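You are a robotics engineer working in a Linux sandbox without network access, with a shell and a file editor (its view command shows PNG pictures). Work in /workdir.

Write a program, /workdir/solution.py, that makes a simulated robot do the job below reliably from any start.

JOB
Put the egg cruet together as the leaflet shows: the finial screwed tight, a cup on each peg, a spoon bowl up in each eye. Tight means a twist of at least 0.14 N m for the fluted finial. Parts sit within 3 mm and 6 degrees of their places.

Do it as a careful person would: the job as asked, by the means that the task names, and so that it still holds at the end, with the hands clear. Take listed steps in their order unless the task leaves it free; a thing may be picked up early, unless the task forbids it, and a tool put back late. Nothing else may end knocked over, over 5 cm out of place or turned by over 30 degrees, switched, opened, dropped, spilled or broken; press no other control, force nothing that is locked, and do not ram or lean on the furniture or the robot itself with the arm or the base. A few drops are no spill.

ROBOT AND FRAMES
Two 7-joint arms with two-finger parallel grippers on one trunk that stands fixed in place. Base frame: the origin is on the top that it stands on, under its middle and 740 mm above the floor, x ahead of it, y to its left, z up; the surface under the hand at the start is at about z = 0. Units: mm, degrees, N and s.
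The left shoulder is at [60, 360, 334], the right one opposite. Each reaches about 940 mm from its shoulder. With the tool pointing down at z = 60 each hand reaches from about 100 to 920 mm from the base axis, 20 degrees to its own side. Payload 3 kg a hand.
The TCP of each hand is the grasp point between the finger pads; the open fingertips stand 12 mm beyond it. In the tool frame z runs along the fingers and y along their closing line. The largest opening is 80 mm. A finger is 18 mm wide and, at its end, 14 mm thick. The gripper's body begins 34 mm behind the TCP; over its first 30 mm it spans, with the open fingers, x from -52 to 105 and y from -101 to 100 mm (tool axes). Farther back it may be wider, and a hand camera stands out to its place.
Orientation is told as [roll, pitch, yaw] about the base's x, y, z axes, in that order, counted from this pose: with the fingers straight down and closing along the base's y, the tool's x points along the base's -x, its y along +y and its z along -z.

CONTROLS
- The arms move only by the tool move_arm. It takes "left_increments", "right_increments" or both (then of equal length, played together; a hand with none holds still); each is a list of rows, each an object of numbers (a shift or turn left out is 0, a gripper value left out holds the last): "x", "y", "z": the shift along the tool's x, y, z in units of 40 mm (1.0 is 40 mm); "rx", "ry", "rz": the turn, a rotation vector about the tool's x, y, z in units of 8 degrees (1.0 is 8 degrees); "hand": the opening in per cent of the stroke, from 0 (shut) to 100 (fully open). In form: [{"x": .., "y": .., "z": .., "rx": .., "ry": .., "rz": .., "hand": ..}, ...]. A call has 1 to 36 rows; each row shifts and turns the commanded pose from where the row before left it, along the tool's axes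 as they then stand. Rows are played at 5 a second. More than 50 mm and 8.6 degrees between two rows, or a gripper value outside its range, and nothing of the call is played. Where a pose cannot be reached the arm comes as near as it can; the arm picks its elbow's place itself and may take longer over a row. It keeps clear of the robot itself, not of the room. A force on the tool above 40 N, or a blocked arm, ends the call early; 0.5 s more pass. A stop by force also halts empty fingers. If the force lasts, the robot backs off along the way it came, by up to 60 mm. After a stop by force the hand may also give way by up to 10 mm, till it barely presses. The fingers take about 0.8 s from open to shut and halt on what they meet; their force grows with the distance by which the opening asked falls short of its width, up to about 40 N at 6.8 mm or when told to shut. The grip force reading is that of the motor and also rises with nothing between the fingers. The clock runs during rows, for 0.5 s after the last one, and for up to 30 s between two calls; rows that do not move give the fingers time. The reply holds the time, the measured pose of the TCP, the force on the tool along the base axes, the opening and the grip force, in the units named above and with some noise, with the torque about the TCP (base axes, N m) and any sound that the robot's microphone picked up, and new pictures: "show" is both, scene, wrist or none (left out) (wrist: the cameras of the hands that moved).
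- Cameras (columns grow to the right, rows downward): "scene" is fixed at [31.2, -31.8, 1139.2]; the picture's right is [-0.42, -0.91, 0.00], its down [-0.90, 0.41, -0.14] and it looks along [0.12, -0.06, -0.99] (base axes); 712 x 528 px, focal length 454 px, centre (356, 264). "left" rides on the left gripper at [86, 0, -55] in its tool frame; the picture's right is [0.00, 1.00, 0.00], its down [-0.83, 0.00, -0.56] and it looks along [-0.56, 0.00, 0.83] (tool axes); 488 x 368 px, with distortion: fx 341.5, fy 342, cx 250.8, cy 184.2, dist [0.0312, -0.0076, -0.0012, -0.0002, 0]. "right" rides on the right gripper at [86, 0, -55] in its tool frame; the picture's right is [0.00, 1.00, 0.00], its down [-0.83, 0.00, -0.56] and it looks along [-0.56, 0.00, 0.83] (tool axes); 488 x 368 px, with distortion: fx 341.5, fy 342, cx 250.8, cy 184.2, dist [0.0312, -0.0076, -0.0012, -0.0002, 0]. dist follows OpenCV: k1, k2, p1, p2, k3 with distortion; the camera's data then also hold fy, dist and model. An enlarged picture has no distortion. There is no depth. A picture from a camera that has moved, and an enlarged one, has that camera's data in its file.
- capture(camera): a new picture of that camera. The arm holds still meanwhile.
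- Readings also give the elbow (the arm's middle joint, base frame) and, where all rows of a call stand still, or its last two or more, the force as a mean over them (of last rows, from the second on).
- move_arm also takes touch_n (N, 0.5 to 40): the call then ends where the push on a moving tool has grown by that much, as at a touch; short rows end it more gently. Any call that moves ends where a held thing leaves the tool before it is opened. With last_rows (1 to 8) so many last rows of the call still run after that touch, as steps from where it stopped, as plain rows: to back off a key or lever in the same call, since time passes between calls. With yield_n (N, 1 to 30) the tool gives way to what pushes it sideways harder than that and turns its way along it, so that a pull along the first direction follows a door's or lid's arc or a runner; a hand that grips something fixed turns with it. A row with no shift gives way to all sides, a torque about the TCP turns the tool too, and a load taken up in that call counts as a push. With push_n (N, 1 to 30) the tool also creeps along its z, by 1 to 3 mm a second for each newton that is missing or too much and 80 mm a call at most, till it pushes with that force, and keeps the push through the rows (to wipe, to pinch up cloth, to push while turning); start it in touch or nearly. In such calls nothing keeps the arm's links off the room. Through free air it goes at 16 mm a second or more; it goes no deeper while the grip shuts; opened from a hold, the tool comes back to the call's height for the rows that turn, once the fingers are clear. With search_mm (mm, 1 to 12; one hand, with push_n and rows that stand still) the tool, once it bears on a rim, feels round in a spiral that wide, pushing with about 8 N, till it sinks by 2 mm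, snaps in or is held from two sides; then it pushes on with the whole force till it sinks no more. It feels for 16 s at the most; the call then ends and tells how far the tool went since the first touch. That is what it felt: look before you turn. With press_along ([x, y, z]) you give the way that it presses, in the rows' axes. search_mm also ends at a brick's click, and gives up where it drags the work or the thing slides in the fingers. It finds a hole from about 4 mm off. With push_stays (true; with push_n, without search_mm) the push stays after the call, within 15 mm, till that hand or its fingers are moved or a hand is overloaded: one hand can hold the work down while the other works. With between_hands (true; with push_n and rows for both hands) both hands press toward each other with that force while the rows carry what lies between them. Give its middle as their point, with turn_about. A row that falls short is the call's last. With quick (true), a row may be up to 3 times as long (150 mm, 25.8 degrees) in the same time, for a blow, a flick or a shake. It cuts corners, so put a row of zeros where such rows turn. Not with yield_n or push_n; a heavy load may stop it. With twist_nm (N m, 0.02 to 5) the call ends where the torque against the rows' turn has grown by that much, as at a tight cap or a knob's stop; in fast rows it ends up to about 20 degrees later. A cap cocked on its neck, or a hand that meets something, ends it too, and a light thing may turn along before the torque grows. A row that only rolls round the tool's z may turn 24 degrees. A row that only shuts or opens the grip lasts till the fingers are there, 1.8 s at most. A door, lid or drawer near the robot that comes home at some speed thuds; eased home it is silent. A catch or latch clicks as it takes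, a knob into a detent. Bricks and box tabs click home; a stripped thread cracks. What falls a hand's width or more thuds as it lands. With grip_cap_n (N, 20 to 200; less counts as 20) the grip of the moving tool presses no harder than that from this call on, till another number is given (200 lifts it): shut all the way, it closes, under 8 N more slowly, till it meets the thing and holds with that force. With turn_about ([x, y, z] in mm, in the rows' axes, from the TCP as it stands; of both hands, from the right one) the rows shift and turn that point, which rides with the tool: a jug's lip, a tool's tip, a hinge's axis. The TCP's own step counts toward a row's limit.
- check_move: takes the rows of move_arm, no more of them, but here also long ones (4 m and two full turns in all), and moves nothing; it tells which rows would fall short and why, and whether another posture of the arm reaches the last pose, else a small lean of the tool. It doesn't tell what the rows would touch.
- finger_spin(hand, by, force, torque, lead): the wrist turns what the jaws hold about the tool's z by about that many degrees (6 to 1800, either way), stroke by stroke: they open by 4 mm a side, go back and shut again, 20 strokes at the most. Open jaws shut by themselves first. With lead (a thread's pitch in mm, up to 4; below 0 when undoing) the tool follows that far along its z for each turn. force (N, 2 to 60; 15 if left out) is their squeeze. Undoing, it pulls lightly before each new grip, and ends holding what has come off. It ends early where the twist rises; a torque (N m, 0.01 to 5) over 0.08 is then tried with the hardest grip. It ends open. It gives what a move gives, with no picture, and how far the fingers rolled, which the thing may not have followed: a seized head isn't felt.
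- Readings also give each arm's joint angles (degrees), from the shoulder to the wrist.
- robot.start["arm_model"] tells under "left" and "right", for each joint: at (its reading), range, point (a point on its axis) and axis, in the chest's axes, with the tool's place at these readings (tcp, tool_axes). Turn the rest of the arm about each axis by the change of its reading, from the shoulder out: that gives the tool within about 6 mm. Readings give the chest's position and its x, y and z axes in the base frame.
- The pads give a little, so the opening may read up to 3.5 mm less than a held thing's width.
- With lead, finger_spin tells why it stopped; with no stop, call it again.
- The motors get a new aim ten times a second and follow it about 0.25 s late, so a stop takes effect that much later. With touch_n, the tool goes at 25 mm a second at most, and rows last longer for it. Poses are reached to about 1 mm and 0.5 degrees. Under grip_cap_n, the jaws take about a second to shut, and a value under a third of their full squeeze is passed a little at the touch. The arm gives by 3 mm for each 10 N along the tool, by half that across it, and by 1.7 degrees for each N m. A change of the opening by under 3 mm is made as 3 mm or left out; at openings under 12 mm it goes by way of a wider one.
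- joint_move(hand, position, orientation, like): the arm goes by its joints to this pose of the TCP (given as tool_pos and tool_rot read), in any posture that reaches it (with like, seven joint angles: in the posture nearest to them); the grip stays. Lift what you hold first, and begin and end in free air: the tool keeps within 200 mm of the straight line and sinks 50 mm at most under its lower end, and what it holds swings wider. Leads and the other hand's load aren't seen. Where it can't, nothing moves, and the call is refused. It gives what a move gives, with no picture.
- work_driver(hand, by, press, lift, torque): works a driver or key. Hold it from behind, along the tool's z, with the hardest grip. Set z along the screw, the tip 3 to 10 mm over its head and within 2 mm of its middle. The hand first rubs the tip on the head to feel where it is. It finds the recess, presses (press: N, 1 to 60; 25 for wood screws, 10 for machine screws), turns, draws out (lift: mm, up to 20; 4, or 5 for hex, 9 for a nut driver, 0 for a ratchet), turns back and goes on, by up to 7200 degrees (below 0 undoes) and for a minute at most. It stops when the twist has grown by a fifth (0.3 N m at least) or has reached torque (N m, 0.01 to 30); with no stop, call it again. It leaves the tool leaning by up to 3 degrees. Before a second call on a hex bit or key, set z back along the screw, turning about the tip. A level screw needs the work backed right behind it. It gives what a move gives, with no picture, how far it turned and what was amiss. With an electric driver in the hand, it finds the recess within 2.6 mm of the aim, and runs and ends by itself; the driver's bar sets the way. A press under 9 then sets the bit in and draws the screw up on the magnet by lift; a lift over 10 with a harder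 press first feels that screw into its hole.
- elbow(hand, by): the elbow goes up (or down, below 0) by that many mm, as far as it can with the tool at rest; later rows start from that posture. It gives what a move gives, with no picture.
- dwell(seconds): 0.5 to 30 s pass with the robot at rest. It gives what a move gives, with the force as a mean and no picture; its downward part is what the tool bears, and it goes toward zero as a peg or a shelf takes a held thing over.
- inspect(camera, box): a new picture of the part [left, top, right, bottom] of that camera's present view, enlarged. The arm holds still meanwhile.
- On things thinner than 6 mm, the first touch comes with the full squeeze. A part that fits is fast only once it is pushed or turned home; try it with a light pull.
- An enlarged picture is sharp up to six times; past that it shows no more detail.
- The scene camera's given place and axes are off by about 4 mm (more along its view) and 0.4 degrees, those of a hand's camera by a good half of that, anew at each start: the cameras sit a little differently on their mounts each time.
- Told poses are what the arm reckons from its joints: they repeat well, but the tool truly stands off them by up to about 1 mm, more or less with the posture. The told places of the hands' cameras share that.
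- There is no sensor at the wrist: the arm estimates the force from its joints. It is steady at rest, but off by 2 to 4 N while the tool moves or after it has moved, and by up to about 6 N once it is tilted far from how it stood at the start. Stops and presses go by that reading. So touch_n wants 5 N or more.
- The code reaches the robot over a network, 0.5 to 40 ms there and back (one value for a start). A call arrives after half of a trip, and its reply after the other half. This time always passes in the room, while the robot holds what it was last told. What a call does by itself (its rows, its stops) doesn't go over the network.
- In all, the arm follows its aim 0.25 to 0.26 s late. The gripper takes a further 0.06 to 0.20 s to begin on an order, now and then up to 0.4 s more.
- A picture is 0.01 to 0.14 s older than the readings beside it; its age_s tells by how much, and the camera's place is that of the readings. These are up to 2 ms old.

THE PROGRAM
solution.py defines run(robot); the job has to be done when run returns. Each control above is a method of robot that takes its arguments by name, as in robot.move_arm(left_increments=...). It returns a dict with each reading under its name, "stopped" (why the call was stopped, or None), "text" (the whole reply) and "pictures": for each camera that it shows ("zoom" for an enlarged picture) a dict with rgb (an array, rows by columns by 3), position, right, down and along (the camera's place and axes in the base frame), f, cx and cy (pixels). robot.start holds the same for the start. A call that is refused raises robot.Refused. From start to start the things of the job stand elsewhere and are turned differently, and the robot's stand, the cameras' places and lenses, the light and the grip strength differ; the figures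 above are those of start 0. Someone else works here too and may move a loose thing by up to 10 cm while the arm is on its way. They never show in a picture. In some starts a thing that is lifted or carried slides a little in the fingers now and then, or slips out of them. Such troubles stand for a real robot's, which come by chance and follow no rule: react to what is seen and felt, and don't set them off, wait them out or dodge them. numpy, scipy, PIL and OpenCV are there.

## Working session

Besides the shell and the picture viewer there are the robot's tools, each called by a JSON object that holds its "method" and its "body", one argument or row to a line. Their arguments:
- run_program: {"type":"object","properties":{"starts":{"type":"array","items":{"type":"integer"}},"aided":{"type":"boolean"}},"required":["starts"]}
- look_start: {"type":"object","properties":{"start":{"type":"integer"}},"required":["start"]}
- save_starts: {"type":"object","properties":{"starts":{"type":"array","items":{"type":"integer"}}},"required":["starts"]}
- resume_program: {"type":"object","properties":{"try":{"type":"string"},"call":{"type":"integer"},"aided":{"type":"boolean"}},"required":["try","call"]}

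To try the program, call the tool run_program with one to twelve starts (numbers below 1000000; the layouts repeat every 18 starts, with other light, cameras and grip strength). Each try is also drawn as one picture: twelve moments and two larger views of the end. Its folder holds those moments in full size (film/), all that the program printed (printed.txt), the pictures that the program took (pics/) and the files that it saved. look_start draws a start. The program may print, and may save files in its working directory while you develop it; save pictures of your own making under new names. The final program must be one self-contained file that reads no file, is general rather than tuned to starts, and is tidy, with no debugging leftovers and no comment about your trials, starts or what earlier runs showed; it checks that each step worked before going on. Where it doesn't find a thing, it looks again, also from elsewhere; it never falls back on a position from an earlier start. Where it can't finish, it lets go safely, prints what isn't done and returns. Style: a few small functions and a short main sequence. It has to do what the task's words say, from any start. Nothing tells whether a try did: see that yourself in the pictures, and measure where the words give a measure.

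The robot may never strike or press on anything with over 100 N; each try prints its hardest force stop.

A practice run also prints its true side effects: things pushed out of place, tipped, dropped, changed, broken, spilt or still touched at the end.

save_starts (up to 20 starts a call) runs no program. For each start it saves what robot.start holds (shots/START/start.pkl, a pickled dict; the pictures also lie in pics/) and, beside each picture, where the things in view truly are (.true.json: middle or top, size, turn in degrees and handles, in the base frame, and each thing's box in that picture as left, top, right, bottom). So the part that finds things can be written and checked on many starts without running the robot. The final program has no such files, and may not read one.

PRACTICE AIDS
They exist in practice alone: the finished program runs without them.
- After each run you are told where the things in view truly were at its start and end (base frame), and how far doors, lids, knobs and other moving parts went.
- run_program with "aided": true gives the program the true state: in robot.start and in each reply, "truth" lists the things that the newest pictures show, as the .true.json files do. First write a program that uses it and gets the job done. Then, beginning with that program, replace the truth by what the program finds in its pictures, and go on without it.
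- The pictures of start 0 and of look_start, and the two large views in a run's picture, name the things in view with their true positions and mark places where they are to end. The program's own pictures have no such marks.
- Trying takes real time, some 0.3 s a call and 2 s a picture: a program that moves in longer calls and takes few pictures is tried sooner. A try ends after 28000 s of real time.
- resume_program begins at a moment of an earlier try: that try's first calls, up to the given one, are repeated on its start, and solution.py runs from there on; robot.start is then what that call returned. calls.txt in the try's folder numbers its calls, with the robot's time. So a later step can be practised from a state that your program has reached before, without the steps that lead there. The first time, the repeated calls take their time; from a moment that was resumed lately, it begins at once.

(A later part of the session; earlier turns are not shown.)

View /workdir/v/m.png

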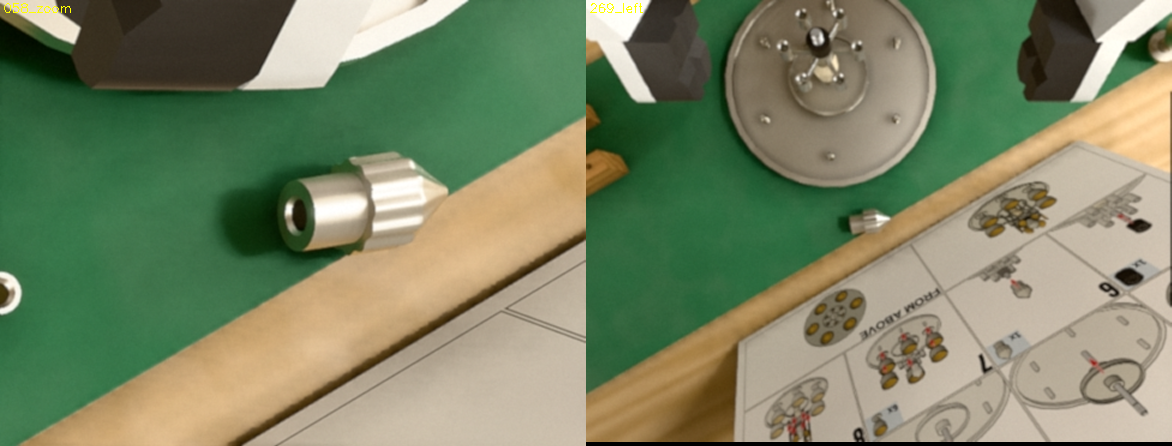

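```bash
cd /workdir && cat build.sh && wc -l src/* dev/* && cat src/a_head.py src/b_shape.py src/c_parts.py
```

```text
#!/bin/bash
# usage: build.sh [extra files]; src/*.py then the extras
cd /workdir; cat src/*.py "$@" > solution.py; python3 -m py_compile solution.py
   79 src/a_head.py
   84 src/b_shape.py
   70 src/c_parts.py
  115 src/d_view.py
  101 src/e_fit.py
  217 src/f_arm.py
   83 src/g_scene.py
  172 src/h_plan.py
   72 src/i_find.py
  145 src/j_cell.py
  183 src/k_hands.py
  163 src/l_job.py
   25 dev/common.py
   29 dev/data.py
   68 dev/debug.py
    2 dev/lay.py
    2 dev/layout.py
   13 dev/m3.py
   22 dev/mech1.py
   44 dev/mech2.py
   12 dev/offline.py
   18 dev/reach.py
    2 dev/sub.py
   38 dev/survey0.py
   34 dev/survey1.py
   15 dev/truthscene.py
 1808 total
"""Assemble the egg cruet: rest, column, carrier, collar, finial, six cups, six spoons.

Things are found by matching the outlines of their shapes to the edges in the hand cameras' pictures.
Grasps and arm postures are chosen against a model of what was seen. Poses are 4 x 4 matrices, lengths mm.
"""
from contextlib import suppress
from itertools import product

import cv2
import numpy as np
from scipy.optimize import least_squares
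from scipy.spatial import ConvexHull, cKDTree
from scipy.spatial.transform import Rotation

UP = np.array([0.0, 0.0, 1.0])


class Trouble(Exception):
    """A step did not work; it may be tried anew."""


# ---------------------------------------------------------------- poses

def pose(position=(0, 0, 0), rotation=np.eye(3)):
    result = np.eye(4)
    result[:3, :3], result[:3, 3] = rotation, position
    return result


def turn(axis, degrees):
    return pose(rotation=Rotation.from_euler(axis, degrees, degrees=True).as_matrix())


def shift(x=0.0, y=0.0, z=0.0):
    return pose((x, y, z))


def raised(frame, height):
    return shift(z=height) @ frame


def twist(vector):
    """The pose of a shift (mm) and a rotation vector (degrees)."""
    return pose(vector[:3], Rotation.from_rotvec(vector[3:], degrees=True).as_matrix())


def untwist(frame):
    return np.r_[frame[:3, 3], Rotation.from_matrix(frame[:3, :3]).as_rotvec(degrees=True)]


def inverse(frame):
    return pose(-frame[:3, :3].T @ frame[:3, 3], frame[:3, :3].T)


def apply(frame, points):
    return np.asarray(points, float) @ frame[:3, :3].T + frame[:3, 3]


def unit(vectors):
    return vectors / (np.linalg.norm(vectors, axis=-1, keepdims=True) + 1e-12)


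def heading(vector):
    return np.degrees(np.arctan2(vector[1], vector[0]))


def lean(frame):
    """Degrees between a frame's z and the vertical."""
    return np.degrees(np.arccos(np.clip(frame[2, 2], -1, 1)))


def wrap(degrees, period=360.0):
    return (degrees + period / 2) % period - period / 2


def apart(a, b):
    return np.linalg.norm(a[:3, 3] - b[:3, 3])


# ---------------------------------------------------------------- shapes

def spread(corners, spacing):
    """Evenly spaced points and directions along a polyline."""
    points, directions = [], []
    for a, b in zip(corners[:-1], corners[1:]):
        count = max(1, round(np.linalg.norm(b - a) / spacing))
        points.append(a + (np.arange(count)[:, None] + 0.5) / count * (b - a))
        directions.append(np.tile(unit(b - a), (count, 1)))
    return np.vstack(points), np.vstack(directions)


def ring(radius, spacing):
    """Unit vectors toward evenly spaced points on a level circle."""
    angles = np.linspace(0, 2 * np.pi, max(8, round(2 * np.pi * radius / spacing)), endpoint=False)
    return np.c_[np.cos(angles), np.sin(angles), 0 * angles]


class Lathe:
    """A solid of revolution about an upright axis; its profile (radius, height) runs counter-clockwise."""
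    CELL = 0.2

    def __init__(self, profile, at=(0, 0), smooth=(), faint=()):
        self.profile, self.at, self.smooth, self.faint = np.array(profile, float), np.array([*at, 0.0]), smooth, faint
        cells = np.round((self.profile + [0, 2]) / self.CELL).astype(np.int32)
        solid = np.zeros(cells.max(0)[::-1] + 8, np.uint8)
        cv2.fillPoly(solid, [cells], 1)
        self.solid = cv2.erode(solid, np.ones((5, 5), np.uint8)) > 0

    def contains(self, points):
        radius = np.hypot(points[..., 0] - self.at[0], points[..., 1] - self.at[1])
        rows = np.clip((points[..., 2] + 2) / self.CELL + 0.5, 0, self.solid.shape[0] - 1).astype(int)
        return self.solid[rows, np.minimum(radius / self.CELL + 0.5, self.solid.shape[1] - 1).astype(int)]

    def skin(self, spacing):
        levels = np.vstack([self.profile, spread(self.profile, spacing)[0]])
        return np.vstack([self.at + radius * ring(radius, spacing) + height * UP for radius, height in levels])

    def edges(self, eye, spacing):
        """Its creases and its silhouette; smooth creases show only as part of that, and faint ones count less."""
        eye, sides = eye - self.at, np.roll(self.profile, -1, 0) - self.profile
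        for index, (radius, height) in enumerate(self.profile):
            outward = ring(radius, spacing * (3 if index in self.faint else 1))
            facing = [dz * (outward @ eye - radius) > dr * (eye[2] - height) for dr, dz in sides[[index - 1, index]]]
            outward = outward[((facing[0] != facing[1]) | (index not in self.smooth)) & (radius > 0)]
            yield self.at + radius * outward + height * UP, np.cross(UP, outward)
        for (r0, z0), (r1, z1) in zip(self.profile[:-1], self.profile[1:]):
            if z1 - z0 > 0.5:
                cosine = (r0 + (r1 - r0) / (z1 - z0) * (eye[2] - z0)) / (np.hypot(*eye[:2]) + 1e-9)
                for side in (-1, 1) if abs(cosine) < 0.98 else ():
                    angle = np.arctan2(eye[1], eye[0]) + side * np.arccos(cosine)
                    out = np.array([np.cos(angle), np.sin(angle), 0])
                    yield spread(self.at + np.array([r0 * out + z0 * UP, r1 * out + z1 * UP]), spacing)


class Shape:
    """Lathes and sharp edges (wires) in a thing's own frame: origin under its middle, z up when it stands."""

    def __init__(self, lathes=(), wires=(), spacing=1.0, faces=(), pieces=None):
        self.lathes, self.wires, self.spacing = lathes, [np.array(w, float) for w in wires], spacing
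        self.skin = np.vstack([*(lathe.skin(5) for lathe in lathes), *(spread(w, 5)[0] for w in self.wires), *faces])
        self.hull = self.skin[ConvexHull(self.skin, qhull_options="QJ").vertices]
        self.pieces = pieces or [lathe.skin(5) for lathe in lathes] + self.wires
        self.height, self.radius = self.hull[:, 2].max(), np.hypot(*self.hull[:, :2].T).max()

    def contains(self, points):
        inside = np.zeros(points.shape[:-1], bool)
        for lathe in self.lathes:
            inside |= lathe.contains(points)
        return inside

    def outline(self, eye, coarseness=1.0):
        """Points and directions of the edges that the shape does not hide from the eye, evenly spaced as seen."""
        spacing = self.spacing * coarseness
        edges = [edge for lathe in self.lathes for edge in lathe.edges(eye, spacing)]
        edges += [spread(wire, spacing) for wire in self.wires]
        points, directions = (np.vstack(column) for column in zip(*edges))
        rays = unit(eye - points)
        seen = np.diff(np.floor(np.cumsum(np.sqrt(np.abs(1 - (rays * directions).sum(1) ** 2)))), prepend=0) > 0
        steps = np.arange(0.8, np.hypot(self.height, 2 * self.radius) if self.lathes else 0, 1.5)
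        seen[seen] = ~self.contains(points[seen, None] + steps[:, None] * rays[seen, None]).any(1)
        return points[seen], directions[seen]


def tube(bore, radius, height, chamfer=1.2, at=(0, 0)):
    return Lathe([(bore, chamfer), (bore + chamfer, 0), (radius, 0), (radius, height), (bore + chamfer, height),
                  (bore, height - chamfer)], at)


def pin(radius, foot, top, at=(0, 0)):
    return Lathe([(0, foot), (radius, foot), (radius, top - 1), (radius - 1, top), (0, top)], at, smooth=(2,))


def rectangle(x0, x1, y0, y1, z):
    return [(x0, y0, z), (x1, y0, z), (x1, y1, z), (x0, y1, z), (x0, y0, z)]


def bowl_rim(scale, depth):
    angles = np.radians(np.arange(-75, 256, 15))
    return np.c_[depth + 0 * angles, 9.7 * scale * np.cos(angles), 97 + 14 * scale * np.sin(angles)]


def flutes():
    """The edges of the finial's twelve ribs."""
    star = ring(1, np.pi / 12) * np.resize([11.8, 12.9], (24, 1))
    ribs = [(rib + 14 * UP, rib + 27 * UP, 1.8 * unit(rib) + 40 * UP) for rib in star[1::2]]
    return ribs + [np.vstack([star, star[:1]]) + height * UP for height in (14, 27)]


def tray_rim(azimuth):
    """The corners of a piece of the tray's rim."""
    return np.vstack([apply(turn("z", azimuth + end), [(99, 0, 20), (107, 0, 20), (107, 0, 0)]) for end in (0, 15)])


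def leaflet_line(*corners):
    """A line on the leaflet's face, given as (sideways, share of the way up)."""
    return [(135 * up, side, 265 * up) for side, up in corners]


BOARD_TOP, BOARD_HALF, RACK_TOP = 9.0, (150, 400), 35.0
TRAY_FLOOR, PEG_TOP, ROD_TOP, DISH_FLOOR = 16.5, 31.7, 128.0, 20.0
PEGS = [turn("z", 30 + 60 * k) @ shift(x=75) for k in range(6)]
EYES = [turn("z", 60 * k) @ shift(x=30) for k in range(6)]
PINS = [pin(3.85, TRAY_FLOOR, ROD_TOP)] + [pin(3.25, TRAY_FLOOR, PEG_TOP, peg[:2, 3]) for peg in PEGS]
RACKS = [(-111, -91, -360, -230), (-51, -31, -360, -230)]
COUNTS = {"rest": 1, "column": 1, "carrier": 1, "collar": 1, "finial": 1, "cup": 6, "spoon": 6}
RACK_HOLES = [shift(x, y) for x in (-41, -101) for y in (-245, -295, -345)]
SHAPES = {
    "stand": Shape([Lathe([(0, 10.4), (106, 10.4), (106, 20.5), (99.6, 20.5), (99.6, TRAY_FLOOR),
                           (0, TRAY_FLOOR)]), *PINS],
                   spacing=1.5, pieces=[tray_rim(k) for k in range(0, 360, 15)] + [p.skin(5) for p in PINS]),
    "rest": Shape([Lathe([(4.4, 1.3), (5.7, 0), (16, 0), (16, 5), (9, 5), (9, 17), (38.85, 17), (38.85, 25), (36.1, 25),
                          (36.1, DISH_FLOOR), (9.3, DISH_FLOOR), (9.3, 30), (4.4, 30)],
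                         smooth=(1, 4, 5, 6, 10), faint=(8, 9, 11))]),
    "column": Shape([Lathe([(4.4, 1.1), (5.5, 0), (9.4, 0), (9.4, 4), (7.9, 7.5), (11.6, 14), (11.6, 26), (7.9, 32.5),
                            (9.4, 36), (9.4, 40), (5.5, 40), (4.4, 38.9)], smooth=range(1, 11))], spacing=0.7),
    "carrier": Shape([tube(4.4, 9.4, 16), *[tube(2.8, 5.6, 16, at=eye[:2, 3]) for eye in EYES]],
                     [apply(eye, [(-20, y, 12), (-6, y, 12)]) for eye in EYES for y in (-2, 2)]),
    "collar": Shape([tube(4.4, 9.4, 14)], spacing=0.5),
    "finial": Shape([Lathe([(0, 15), (4, 15), (4, 0), (9.45, 0), (9.45, 14), (12.2, 14), (12.2, 27), (1.8, 40),
                            (0, 40)], smooth=(1, 5, 6))], flutes(), spacing=0.7),
    "cup": Shape([Lathe([(0, 17), (4.2, 17), (4.2, 1.5), (5.7, 0), (16, 0), (16, 4), (7.4, 4), (7.4, 18), (13.5, 23),
                         (20.5, 35), (22, 54), (19.3, 54), (18.1, 35.5), (10.9, 26.2), (0, 26.2)],
                        smooth=(1, 9, 12))]),
    "spoon": Shape([Lathe([(0, 0), (2.35, 0), (2.35, 84), (0, 84)])], [bowl_rim(1, -1.1)], spacing=0.7),
    "board": Shape(wires=[rectangle(-150, 150, -400, 400, 0), *[rectangle(*rack, RACK_TOP) for rack in RACKS]],
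                   spacing=5, pieces=[rectangle(*rack, 0) + rectangle(*rack, RACK_TOP) for rack in RACKS]),
    "leaflet": Shape(wires=[leaflet_line((-210, 0), (210, 0), (210, 1), (-210, 1), (-210, 0))], spacing=5,
                     faces=[leaflet_line(*[(side, up) for side in range(-210, 211, 10)])
                            for up in np.linspace(0, 1, 30)],
                     pieces=[rectangle(0, 195, -210, 210, 0) + leaflet_line((-210, 1), (210, 1))]),
}
```

```bash
cd /workdir && cat src/d_view.py src/e_fit.py src/f_arm.py
```

```text
# ---------------------------------------------------------------- pictures

CHANCE = 0.35


class View:
    """An undistorted picture with its camera and the strength of its edges."""

    def __init__(self, picture, mount_error=np.eye(4)):
        axes = Rotation.from_matrix(np.array([picture[k] for k in ("right", "down", "along")]).T).as_matrix()
        self.told = pose(picture["position"], axes)
        self.camera = self.told @ mount_error
        self.focal = np.array([picture["f"], picture.get("fy", picture["f"])])
        self.centre = np.array([picture["cx"], picture["cy"]]) - 0.5
        self.rgb = np.ascontiguousarray(picture["rgb"], np.uint8)
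        self.size = np.array(self.rgb.shape[1::-1])
        if picture.get("dist") is not None:
            lens = np.array([[self.focal[0], 0, self.centre[0]], [0, self.focal[1], self.centre[1]], [0, 0, 1]])
            maps = cv2.initUndistortRectifyMap(lens, np.array(picture["dist"], float), None, lens, self.size, cv2.CV_32F)
            self.rgb = cv2.remap(self.rgb, *maps, cv2.INTER_LINEAR, borderMode=cv2.BORDER_REPLICATE)
        self.blocked, self.responses = np.zeros(self.rgb.shape[:2], np.uint8), {}
        logs = np.log(cv2.GaussianBlur(self.rgb.astype(np.float32), (0, 0), 0.8) + 20)
        colours = logs @ np.float32([[1 / 3, 1, 0.35], [1 / 3, -1, 0.35], [1 / 3, 0, -0.7]])
        gx, gy = (cv2.Scharr(colours, -1, *axis) / 32 for axis in ((1, 0), (0, 1)))
        self.tensor = np.dstack([(gx * gx).sum(2), 2 * (gx * gy).sum(2), (gy * gy).sum(2)])
        self.noise = max(np.sqrt(np.percentile(self.tensor[..., 0] + self.tensor[..., 2], 30)), 0.003)

    @property
    def eye(self):
        return self.camera[:3, 3]

    def project(self, points):
        local = (points - self.eye) @ self.camera[:3, :3]
        return local[..., :2] / np.maximum(local[..., 2:], 1.0) * self.focal + self.centre

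    def ground(self, pixel, height):
        """Where a pixel's ray meets that height."""
        ray = self.camera[:3, :3] @ [*(pixel - self.centre) / self.focal, 1]
        return self.eye + ray * (height - self.eye[2]) / min(ray[2], -1e-3)

    def scale(self, point):
        """Pixels a millimetre at that point."""
        return self.focal[0] / max((point - self.eye) @ self.camera[:3, 2], 1.0)

    def normals(self, points, directions):
        along = unit(self.project(points + 0.1 * directions) - self.project(points))
        return along[..., ::-1] * [1, -1]

    def shows(self, pixels):
        within = ((pixels >= 7) & (pixels <= self.size - 8)).all(-1)
        column, row = np.moveaxis(np.clip(pixels, 0, self.size - 1).astype(int), -1, 0)
        return within & (self.blocked[row, column] == 0)

    def block(self, points, grow=0):
        """Disregard what lies behind the convex hull of these points."""
        points = points[(points - self.eye) @ self.camera[:3, 2] > 10]
        if len(points):
            corners = cv2.convexHull(np.clip(self.project(points), -5000, 5000).astype(np.int32))
            cv2.fillConvexPoly(self.blocked, corners, 1)
            cv2.polylines(self.blocked, [corners], True, 1, 1 + 2 * int(grow))

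    def busiest(self, window, contrast):
        """The pixel, well inside the picture, round which the most edges run in all directions, and how many do."""
        energy, free = self.tensor[..., 0] + self.tensor[..., 2], cv2.dilate(self.blocked, np.ones((7, 7))) == 0
        sharp = self.tensor * ((energy > contrast ** 2) * free / (energy + 1e-9))[..., None]
        xx, xy, yy = np.moveaxis(cv2.GaussianBlur(sharp, (0, 0), window), -1, 0)
        least = np.pad(((xx + yy - np.hypot(xx - yy, xy)) * free)[25:-25, 25:-25], 25)
        return np.array(np.unravel_index(least.argmax(), least.shape)[::-1]), least.max()

    def strength(self, pixels, normals):
        """How far the contrast across the normals exceeds that along them, in units of the noise."""
        grid = pixels.astype(np.float32)
        xx, xy, yy = np.moveaxis(cv2.remap(self.tensor, grid[..., 0], grid[..., 1], cv2.INTER_LINEAR), -1, 0)
        across = np.maximum(xx * normals[..., 0] ** 2 + xy * normals[..., 0] * normals[..., 1]
                            + yy * normals[..., 1] ** 2, 0)
        return np.maximum(np.sqrt(across) - 1.5 * np.sqrt(np.maximum(xx + yy - across, 0)), 0) / self.noise

    def response(self, tolerance):
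        """For twelve directions of the normal, a map of the trust in an edge within that many pixels."""
        radius = int(np.clip(round(tolerance), 1, 12))
        if radius not in self.responses:
            grid = np.dstack(np.meshgrid(np.arange(self.size[0]), np.arange(self.size[1])))
            disc = cv2.getStructuringElement(cv2.MORPH_ELLIPSE, (2 * radius - 1,) * 2)
            maps = [trust(self.strength(grid, np.array([np.cos(a), np.sin(a)]))) for a in np.arange(12) * np.pi / 12]
            maps = np.array([cv2.GaussianBlur(cv2.dilate(m, disc), (0, 0), 0.5 * radius) for m in maps], np.float32)
            maps[:, ~self.shows(grid)] = CHANCE
            self.responses[radius] = maps
        return self.responses[radius]

    def nearest_edges(self, points, directions, reach):
        """For each model point: its normal, the pixels to the likeliest edge along it, and that edge's weight."""
        pixels, normals = self.project(points), self.normals(points, directions)
        step = max(0.5, reach / 8)
        offsets = np.arange(-12 * step - 2 * step, 12 * step + 2.5 * step, step)
        profile = self.strength(pixels[:, None] + offsets[:, None] * normals[:, None], normals[:, None])
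        before, middle, after = profile[:, :-2], profile[:, 1:-1], profile[:, 2:]
        distance = offsets[1:-1] + step * (before - after) / np.minimum(2 * (before - 2 * middle + after), -1e-6)
        weight = (middle > before) * (middle >= after) * trust(middle) * np.exp(-0.5 * (distance / reach) ** 2)
        best = np.arange(len(points)), weight.argmax(1)
        return normals, np.clip(distance[best], -3 * reach, 3 * reach), weight[best] * self.shows(pixels)


def trust(strength):
    return strength ** 2 / (strength ** 2 + 9)


def edge_equations(view, points, directions, frame, reach):
    """Weighted pixel errors of an outline, and how a small twist of the frame about its origin changes them."""
    normals, errors, weights = view.nearest_edges(points, directions, reach)
    local, pixels = apply(inverse(frame), points), view.project(points)
    moved = [view.project(apply(frame @ twist(0.01 * axis), local)) for axis in np.eye(6)]
    slopes = np.array([((m - pixels) * normals).sum(1) / 0.01 for m in moved]).T
    return slopes * np.sqrt(weights)[:, None], errors * np.sqrt(weights)




def lattice(spans, steps):
    """All twists on a grid with these half-widths and steps."""
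    axes = [np.arange(-np.floor(span / step), np.floor(span / step) + 1) * step for span, step in zip(spans, steps)]
    return np.stack(np.meshgrid(*axes, indexing="ij"), -1).reshape(-1, 6)


def placed_outline(view, shape, frame, coarseness=1.0):
    points, directions = shape.outline(apply(inverse(frame), view.eye), coarseness)
    return apply(frame, points), directions @ frame[:3, :3].T


def rough_scores(view, shape, frame, pivot, twists, tolerance):
    """The evidence for the outline after each twist about the pivot, give or take the tolerance (mm)."""
    points, directions = placed_outline(view, shape, frame, 2)
    length, keep = 2 * shape.spacing * len(points), slice(None, None, 1 + len(points) // 250)
    points, directions = apply(inverse(pivot), points[keep]), directions[keep] @ pivot[:3, :3]
    response = view.response(tolerance * view.scale(apply(frame, shape.hull.mean(0))))
    turns, index = np.unique(twists[:, 3:], axis=0, return_inverse=True)
    scores = np.zeros(len(twists))
    for number, rotation in enumerate(turns):
        turned, chosen = pivot @ twist(np.r_[0, 0, 0, rotation]), np.flatnonzero(index == number)
        moved = apply(turned, points)
        normals = view.normals(moved, directions @ turned[:3, :3].T)
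        bins = np.round(np.arctan2(normals[:, 1], normals[:, 0]) / np.pi * len(response)).astype(int) % len(response)
        for part in np.array_split(chosen, 1 + len(chosen) // 1000):
            pixels = view.project(moved + (twists[part, :3] @ pivot[:3, :3].T)[:, None])
            pixels = np.clip(pixels + 0.5, 0, view.size - 1).astype(int)
            scores[part] = response[bins, pixels[..., 1], pixels[..., 0]].mean(1)
    return (scores - CHANCE) * length


class Fit:
    """A frame, the share of its outline that is in view, the share of that met by edges, and the evidence in mm."""

    def __init__(self, views, shape, frame, tolerance=0.3):
        met, shown, count = 0.0, 0.0, 1e-6
        for view in views:
            points, directions = placed_outline(view, shape, frame)
            met += view.nearest_edges(points, directions, max(1.0, tolerance * view.scale(points.mean(0))))[2].sum()
            shown, count = shown + view.shows(view.project(points)).sum(), count + len(points)
        self.frame, self.shown, self.share = frame, shown / count, met / max(shown, 1)
        self.evidence = (met - CHANCE * shown) * shape.spacing


def refine(views, shape, frame, pivot, slack, start=np.zeros(6), reach=1.0):
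    """Fit a twist about the pivot to the edges, held back by its slack (mm, degrees)."""
    current = np.array(start, float)
    relative, stiffness = inverse(pivot) @ frame, 1 / np.square(np.maximum(slack, 1e-3))
    for round_, shrink in enumerate((1, 1, 0.7, 0.5, 0.35, 0.25, 0.15, 0.15)):
        moved = pivot @ twist(current)
        if round_ in (0, 3):
            outlines = [shape.outline(apply(inverse(moved @ relative), view.eye)) for view in views]
        normal, right = np.diag(stiffness), -stiffness * current
        for view, (points, directions) in zip(views, outlines):
            points, directions = apply(moved @ relative, points), directions @ (moved @ relative)[:3, :3].T
            scale = view.scale(points.mean(0))
            slopes, errors = edge_equations(view, points, directions, moved, max(1.0, reach * shrink * scale))
            trusted = 0.2 / (0.5 + 0.15 * scale) ** 2
            normal, right = normal + trusted * slopes.T @ slopes, right + trusted * slopes.T @ errors
        current = untwist(twist(current) @ twist(np.linalg.solve(normal, right)))
    return Fit(views, shape, pivot @ twist(current) @ relative)


def peaks(twists, scores, separation, count):
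    """The best twists that differ from each other by more than the separation."""
    scores, found = scores.copy(), []
    while len(found) < count and scores.max() > -np.inf:
        found.append(twists[scores.argmax()])
        scores[(np.abs(twists - found[-1]) <= separation).all(1)] = -np.inf
    return found


def locate(views, shape, frame, pivot, spans, slack, step=0.8, tries=3):
    """The best fit after a search within the spans (mm, degrees) about the pivot."""
    arm = np.linalg.norm(apply(inverse(pivot) @ frame, shape.hull), axis=1).max()
    steps = np.r_[[step] * 3, [np.degrees(1.5 * step / arm)] * 3]
    twists = lattice(spans, steps)
    scores = sum(rough_scores(view, shape, frame, pivot, twists, 0.7 * step) for view in views)
    starts = peaks(twists, scores, 2.5 * steps, tries)
    return max((refine(views, shape, frame, pivot, slack, start, step) for start in starts), key=lambda f: f.evidence)


def calibrate(views, stand):
    """A hand camera's error on its mount and the stand's frame, from views of the stand from several sides."""
    fits = [locate([view], SHAPES["stand"], stand, stand, (14, 14, 16, 0, 0, 0), (20, 20, 20, 0.5, 0.5, 1), 2.0, 5)
            for view in views]
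    fits = [(view, fit.frame) for view, fit in zip(views, fits) if fit.share > 0.4]
    if len(fits) < 3:
        raise Trouble("the stand was not seen well enough to set up the camera")

    def misfit(x):
        centre = shift(x[6], x[7]) @ stand @ shift(z=60)
        gaps = [untwist(inverse(centre) @ view.told @ twist(x[:6]) @ inverse(view.camera) @ seen @ shift(z=60))[:5]
                for view, seen in fits]
        return np.r_[x / [3, 3, 6, 0.3, 0.3, 0.3, 50, 50], np.ravel(gaps / np.array([0.3, 0.3, 0.6, 0.3, 0.3]))]

    solution = least_squares(misfit, np.zeros(8), loss="soft_l1", f_scale=2).x
    return twist(solution[:6]), shift(*solution[6:]) @ stand

# ---------------------------------------------------------------- the robot's body

DOWN = turn("y", 180)
FINGER = np.array([[(-9, 0, -6), (9, 14.5, 12)], [(-10, 8, -14), (10, 21, -6)], [(-10.5, 11, -34), (10.5, 26, -14)]])
PALM = np.array([[(-19, -104, -115), (19, 100, -34)], [(-26, -45, -110), (26, 45, -65)],
                 [(-52, -15, -82), (-29, 15, -46)], [(-36, -105, -150), (36, 88, -110)]])
TOOL_RODS = np.array([[(28, 0, -93), (80, 0, -73)], [(90, 0, -66), (90, 1, -66)], [(0, 0, -135), (0, 0, -220)]])
TOOL_RADII = np.array([7, 18, 50])
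LINK_RADII = np.array([80, 65, 72, 72, 62, 50, 55])
POST_RODS, POST_RADII = np.array([[(0, 0, 0), (0, 0, 700)], [(0, 0, 90), (40, 0, 90)]]), np.array([50, 45])
PALM_RODS, PALM_RADII = np.array([[(0, -82, -56), (0, 80, -56)], [(0, -80, -125), (0, 60, -125)]]), np.array([24, 35])


def finger_boxes(gap):
    boxes = FINGER + [0, gap / 2, 0]
    return np.concatenate([boxes, np.sort(boxes * [1, -1, 1], axis=1)])


def corners(boxes):
    return np.stack([boxes[:, [i, j, k], [0, 1, 2]] for i in (0, 1) for j in (0, 1) for k in (0, 1)], 1)


def box_distance(points, boxes):
    beyond = np.maximum(boxes[:, 0] - points[:, None], points[:, None] - boxes[:, 1])
    return (np.linalg.norm(np.maximum(beyond, 0), axis=2) + np.minimum(beyond.max(2), 0)).min(initial=1e3)


def rod_distance(points, rods, radii, point_radii=0.0):
    """The least gap between balls at the points and capsules round the rods."""
    along, offset = rods[:, 1] - rods[:, 0], points[:, None] - rods[:, 0]
    share = np.clip((offset * along).sum(2) / (along * along).sum(1), 0, 1)
    gaps = np.linalg.norm(offset - share[..., None] * along, axis=2) - radii - np.reshape(point_radii, (-1, 1))
    return gaps.min(initial=1e3)


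def beads(rods, radii):
    """Capsules as rows of balls."""
    shares = np.linspace(0, 1, 7)[:, None, None]
    return (rods[:, 0] + shares * (rods[:, 1] - rods[:, 0])).reshape(-1, 3), np.tile(radii, 7)


class Chain:
    """One arm's kinematics, for many sets of joint angles (radians) at once."""

    def __init__(self, model, chest):
        self.zero, (self.low, self.high) = np.radians(model["at"]), np.radians(model["range"]).T
        self.points = apply(chest, model["point"])
        self.axes = unit(np.array(model["axis"]) @ chest[:3, :3].T)
        self.tool = chest @ pose(model["tcp"], Rotation.from_matrix(np.array(model["tool_axes"]).T).as_matrix())
        self.shoulder = self.points[0]

    def forward(self, angles):
        """The tool's frames, and the joints' points and axes."""
        angles = np.atleast_2d(angles)
        frames, points, axes = np.tile(np.eye(4), (len(angles), 1, 1)), [], []
        for point, axis, angle in zip(self.points, self.axes, (angles - self.zero).T):
            points.append(frames[:, :3, :3] @ point + frames[:, :3, 3])
            axes.append(frames[:, :3, :3] @ axis)
            cross, joint = np.cross(np.eye(3), axis), np.tile(np.eye(4), (len(angles), 1, 1))
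            joint[:, :3, :3] += np.sin(angle)[:, None, None] * cross + (1 - np.cos(angle))[:, None, None] * (cross @ cross)
            joint[:, :3, 3] = point - joint[:, :3, :3] @ point
            frames = frames @ joint
        return frames @ self.tool, np.stack(points, 1), np.stack(axes, 1)

    def follow(self, angles, targets, rounds=12, tidy=0.0):
        """Joint angles that reach the targets from these angles, and by how much (mm) each misses."""
        angles = np.array(np.broadcast_to(angles, (len(targets), 7)))
        for round_ in range(rounds):
            tools, points, axes = self.forward(angles)
            turns = Rotation.from_matrix(targets[:, :3, :3] @ tools[:, :3, :3].transpose(0, 2, 1)).as_rotvec()
            errors = np.hstack([(targets[:, :3, 3] - tools[:, :3, 3]) / 300, turns])
            slopes = np.concatenate([np.cross(axes, tools[:, None, :3, 3] - points) / 300, axes], 2)
            solver = slopes @ np.linalg.inv(slopes.transpose(0, 2, 1) @ slopes + 1e-3 * np.eye(6))
            wish = np.maximum(self.low + 0.4 - angles, 0) - np.maximum(angles - self.high + 0.4, 0)
            wish = (wish - 0.3 * angles * [0, 0, 1, 0, 0, 0, 0]) * tidy * (round_ < rounds - 5)
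            steps = wish + np.einsum("nij,nj->ni", solver, errors - np.einsum("nij,ni->nj", slopes, wish))
            angles = np.clip(angles + steps / np.maximum(np.abs(steps).max(1, keepdims=True) / 0.4, 1), self.low, self.high)
        return angles, 300 * np.linalg.norm(errors, axis=1)

    def strain(self, angles, misses):
        """A cost that grows toward the joints' ends, with a wrist or arm stretched straight, and with a miss."""
        margins = np.degrees(np.minimum(angles - self.low, self.high - angles))
        bends = np.degrees(np.abs(angles[:, [3, 5]])) - [35, -10]
        cost = (np.maximum(28 - margins, 0) ** 2).sum(1) / 150 + (np.maximum(25 - bends, 0) ** 2).sum(1) / 150
        cost += 0.3 * (angles[:, [2, 4]] ** 2).sum(1)
        return np.where((misses < 2) & (margins.min(1) > 6) & (bends[:, 0] > 0), cost, np.inf)

    def postures(self, targets):
        """The easiest elbow-up joint angles for each target, and their strain."""
        wrists = targets[:, :3, 3] - 200 * targets[:, :3, 2] - self.shoulder
        seeds = np.zeros((3, len(targets), 7)) + [0, 0, 0, 2.2, 0, 0.9, 0]
        seeds[..., 0] = np.arctan2(wrists[:, 1], wrists[:, 0]) * self.axes[0, 2]
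        seeds[..., 6] = (self.low[6] + self.high[6]) / 2 + np.array([[-2], [0], [2]])
        angles, misses = self.follow(seeds.reshape(-1, 7), np.tile(targets, (3, 1, 1)), 30, 1.0)
        costs = self.strain(angles, misses).reshape(3, -1)
        return angles.reshape(3, -1, 7)[costs.argmin(0), np.arange(len(targets))], costs.min(0)

    def links(self, angles):
        """Rods for the base, shoulder, upper arm, elbow, forearm and the two parts of the wrist."""
        _, (p,), (a,) = self.forward(angles)
        return np.array([(p[0] * [1, 1, 0], p[0]), (p[1] - 65 * a[1], p[1] + 65 * a[1]), (p[1], p[2]),
                         (p[3] - 45 * a[3], p[3] + 45 * a[3]), (p[3], p[4]), (p[4] - 75 * a[5], p[4] + 75 * a[5]),
                         (p[4], p[6])])


class Hand:
    """One arm with its gripper and camera."""

    def __init__(self, robot, side):
        self.robot, self.side, self.mount_error, self.refused = robot, side, np.eye(4), []
        self.held, self.hold, self.held_by = None, np.eye(4), None
        chest = pose(robot.start["chest position"], np.array(robot.start["chest axes"], float).T)
        self.chain = Chain(robot.start["arm_model"][side], chest)
        self.read(robot.start)
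        self.aim, self.wide = self.tool, View(robot.start["pictures"][side])
        self.mount = inverse(self.tool) @ self.wide.told
        outward = np.sign(self.chain.shoulder[1])
        self.parking = shift(480, 600 * outward, 520) @ turn("z", 30 * outward) @ DOWN
        other = Chain(robot.start["arm_model"]["left" if side == "right" else "right"], chest)
        parked = other.postures((shift(480, -600 * outward, 520) @ turn("z", -30 * outward) @ DOWN)[None])[0][0]
        self.others = np.vstack([POST_RODS, other.links(parked)]), np.r_[POST_RADII, LINK_RADII]

    def read(self, reply):
        self.reply = reply
        self.tool = shift(*reply[self.side + "_tool_pos"]) @ turn("xyz", reply[self.side + "_tool_rot"]) @ DOWN
        self.angles = np.radians(reply[self.side + "_joint angles"])
        self.gap = reply[self.side + "_finger_gap"]

    def rows(self, targets, stride, swing):
        """Rows that lead from the present aim through the targets in steps of at most stride mm and swing degrees."""
        rows, current = [], self.aim
        for target in targets:
            change = untwist(inverse(current) @ target)
            count = int(np.ceil(max(np.linalg.norm(change[:3]) / stride, np.linalg.norm(change[3:]) / swing, 1e-3)))
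            stops = [current @ twist(change * k / count) for k in range(count + 1)]
            steps = [untwist(inverse(a) @ b) / [40, 40, 40, 8, 8, 8] for a, b in zip(stops, stops[1:])]
            rows += [dict(zip(("x", "y", "z", "rx", "ry", "rz"), map(float, step))) for step in steps]
            current = target
        return rows

    def can_reach(self, *targets):
        reply = self.robot.check_move(**{self.side + "_increments": self.rows(targets, 150, 45)[:36]})
        return "fall short" not in reply["text"]

    def move(self, *targets, stride=40, swing=8, gap=None, rest=2, **options):
        """Go through the targets; tells whether the hand came to the last one without a stop."""
        rows = self.rows(targets, stride, swing) + [{} for _ in range(rest)]
        if gap is not None:
            rows[0]["hand"] = float(np.clip(gap / 0.8, 0, 100))
        for first in range(0, len(rows), 36):
            self.read(self.robot.move_arm(**{self.side + "_increments": rows[first:first + 36]}, **options))
            if self.reply["stopped"] or "out of reach" in self.reply["text"]:
                self.aim = self.tool
                return False
        self.aim = targets[-1] if apart(self.tool, targets[-1]) < 1.5 else self.tool
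        return True

    def go(self, *targets, **options):
        if not self.move(*targets, **options) and apart(self.tool, targets[-1]) > 3:
            raise Trouble(f"the {self.side} hand did not get through: {self.reply['stopped'] or 'out of reach'}")

    def settle(self, target, tolerance=0.4):
        """Go to the target and take out what the readings show to be left."""
        self.go(target, stride=20, rest=3)
        for _ in range(2):
            error = untwist(inverse(self.tool) @ target)
            if np.linalg.norm(error[:3]) < tolerance and np.linalg.norm(error[3:]) < 0.35:
                break
            self.go(target @ twist(0.8 * error), rest=3)
            self.aim = target

    def grip(self, gap, force=40):
        rows = [{"hand": float(np.clip(gap / 0.8, 0, 100))}, {}]
        self.read(self.robot.move_arm(**{self.side + "_increments": rows}, grip_cap_n=force))

    def swing_to(self, target, angles):
        """Go by the joints; both ends must be high in free air."""
        rotation = Rotation.from_matrix((target @ DOWN)[:3, :3]).as_euler("xyz", degrees=True)
        self.read(self.robot.joint_move(hand=self.side, position=target[:3, 3].tolist(), orientation=rotation.tolist(),
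                                        like=np.degrees(angles).tolist()))
        self.aim = target if apart(self.tool, target) < 1.5 else self.tool

    def body(self):
        """Rods and radii for the whole arm and hand as they stand."""
        rods = [self.chain.links(self.angles), apply(self.tool, TOOL_RODS), apply(self.tool, PALM_RODS)]
        return np.vstack(rods), np.r_[LINK_RADII, TOOL_RADII, PALM_RADII]

    def round_robot(self, tool, angles):
        """The least gap to the post, to its own base and to the other arm when that is parked."""
        links = self.chain.links(angles)
        arm, arm_radii = beads(links[3:], LINK_RADII[3:])
        hand, hand_radii = beads(apply(tool, np.vstack([TOOL_RODS, PALM_RODS])), np.r_[TOOL_RADII, PALM_RADII])
        return min(rod_distance(arm, *self.others, arm_radii), rod_distance(hand, *self.others, hand_radii),
                   rod_distance(hand, links[:3], LINK_RADII[:3], hand_radii))

    def camera_at(self, tool):
        return tool @ self.mount @ self.mount_error

    def look(self, points=None, margin=0.0):
        """A picture: the whole view, or enlarged to the points with a margin (mm) round them."""
        if points is None:
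            picture = self.robot.capture(camera=self.side)["pictures"][self.side]
        else:
            self.wide.camera = self.camera_at(self.tool)
            pixels, pad = self.wide.project(points), margin * self.wide.scale(points.mean(0))
            low, high = np.clip([pixels.min(0) - pad, pixels.max(0) + pad], 0, self.wide.size)
            half = self.wide.size / 2 * np.clip(((high - low) / self.wide.size).max(), 1 / 6, 1)
            middle = np.clip((low + high) / 2, half, self.wide.size - half)
            box = np.round(np.r_[middle - half, middle + half]).astype(int).tolist()
            picture = self.robot.inspect(camera=self.side, box=box)["pictures"]["zoom"]
        view = View(picture, self.mount_error)
        view.tool = view.told @ inverse(self.mount)
        for box in corners(finger_boxes(self.gap)):
            view.block(apply(view.tool, box), 0.7 * view.scale(view.tool[:3, 3]))
        return view
```

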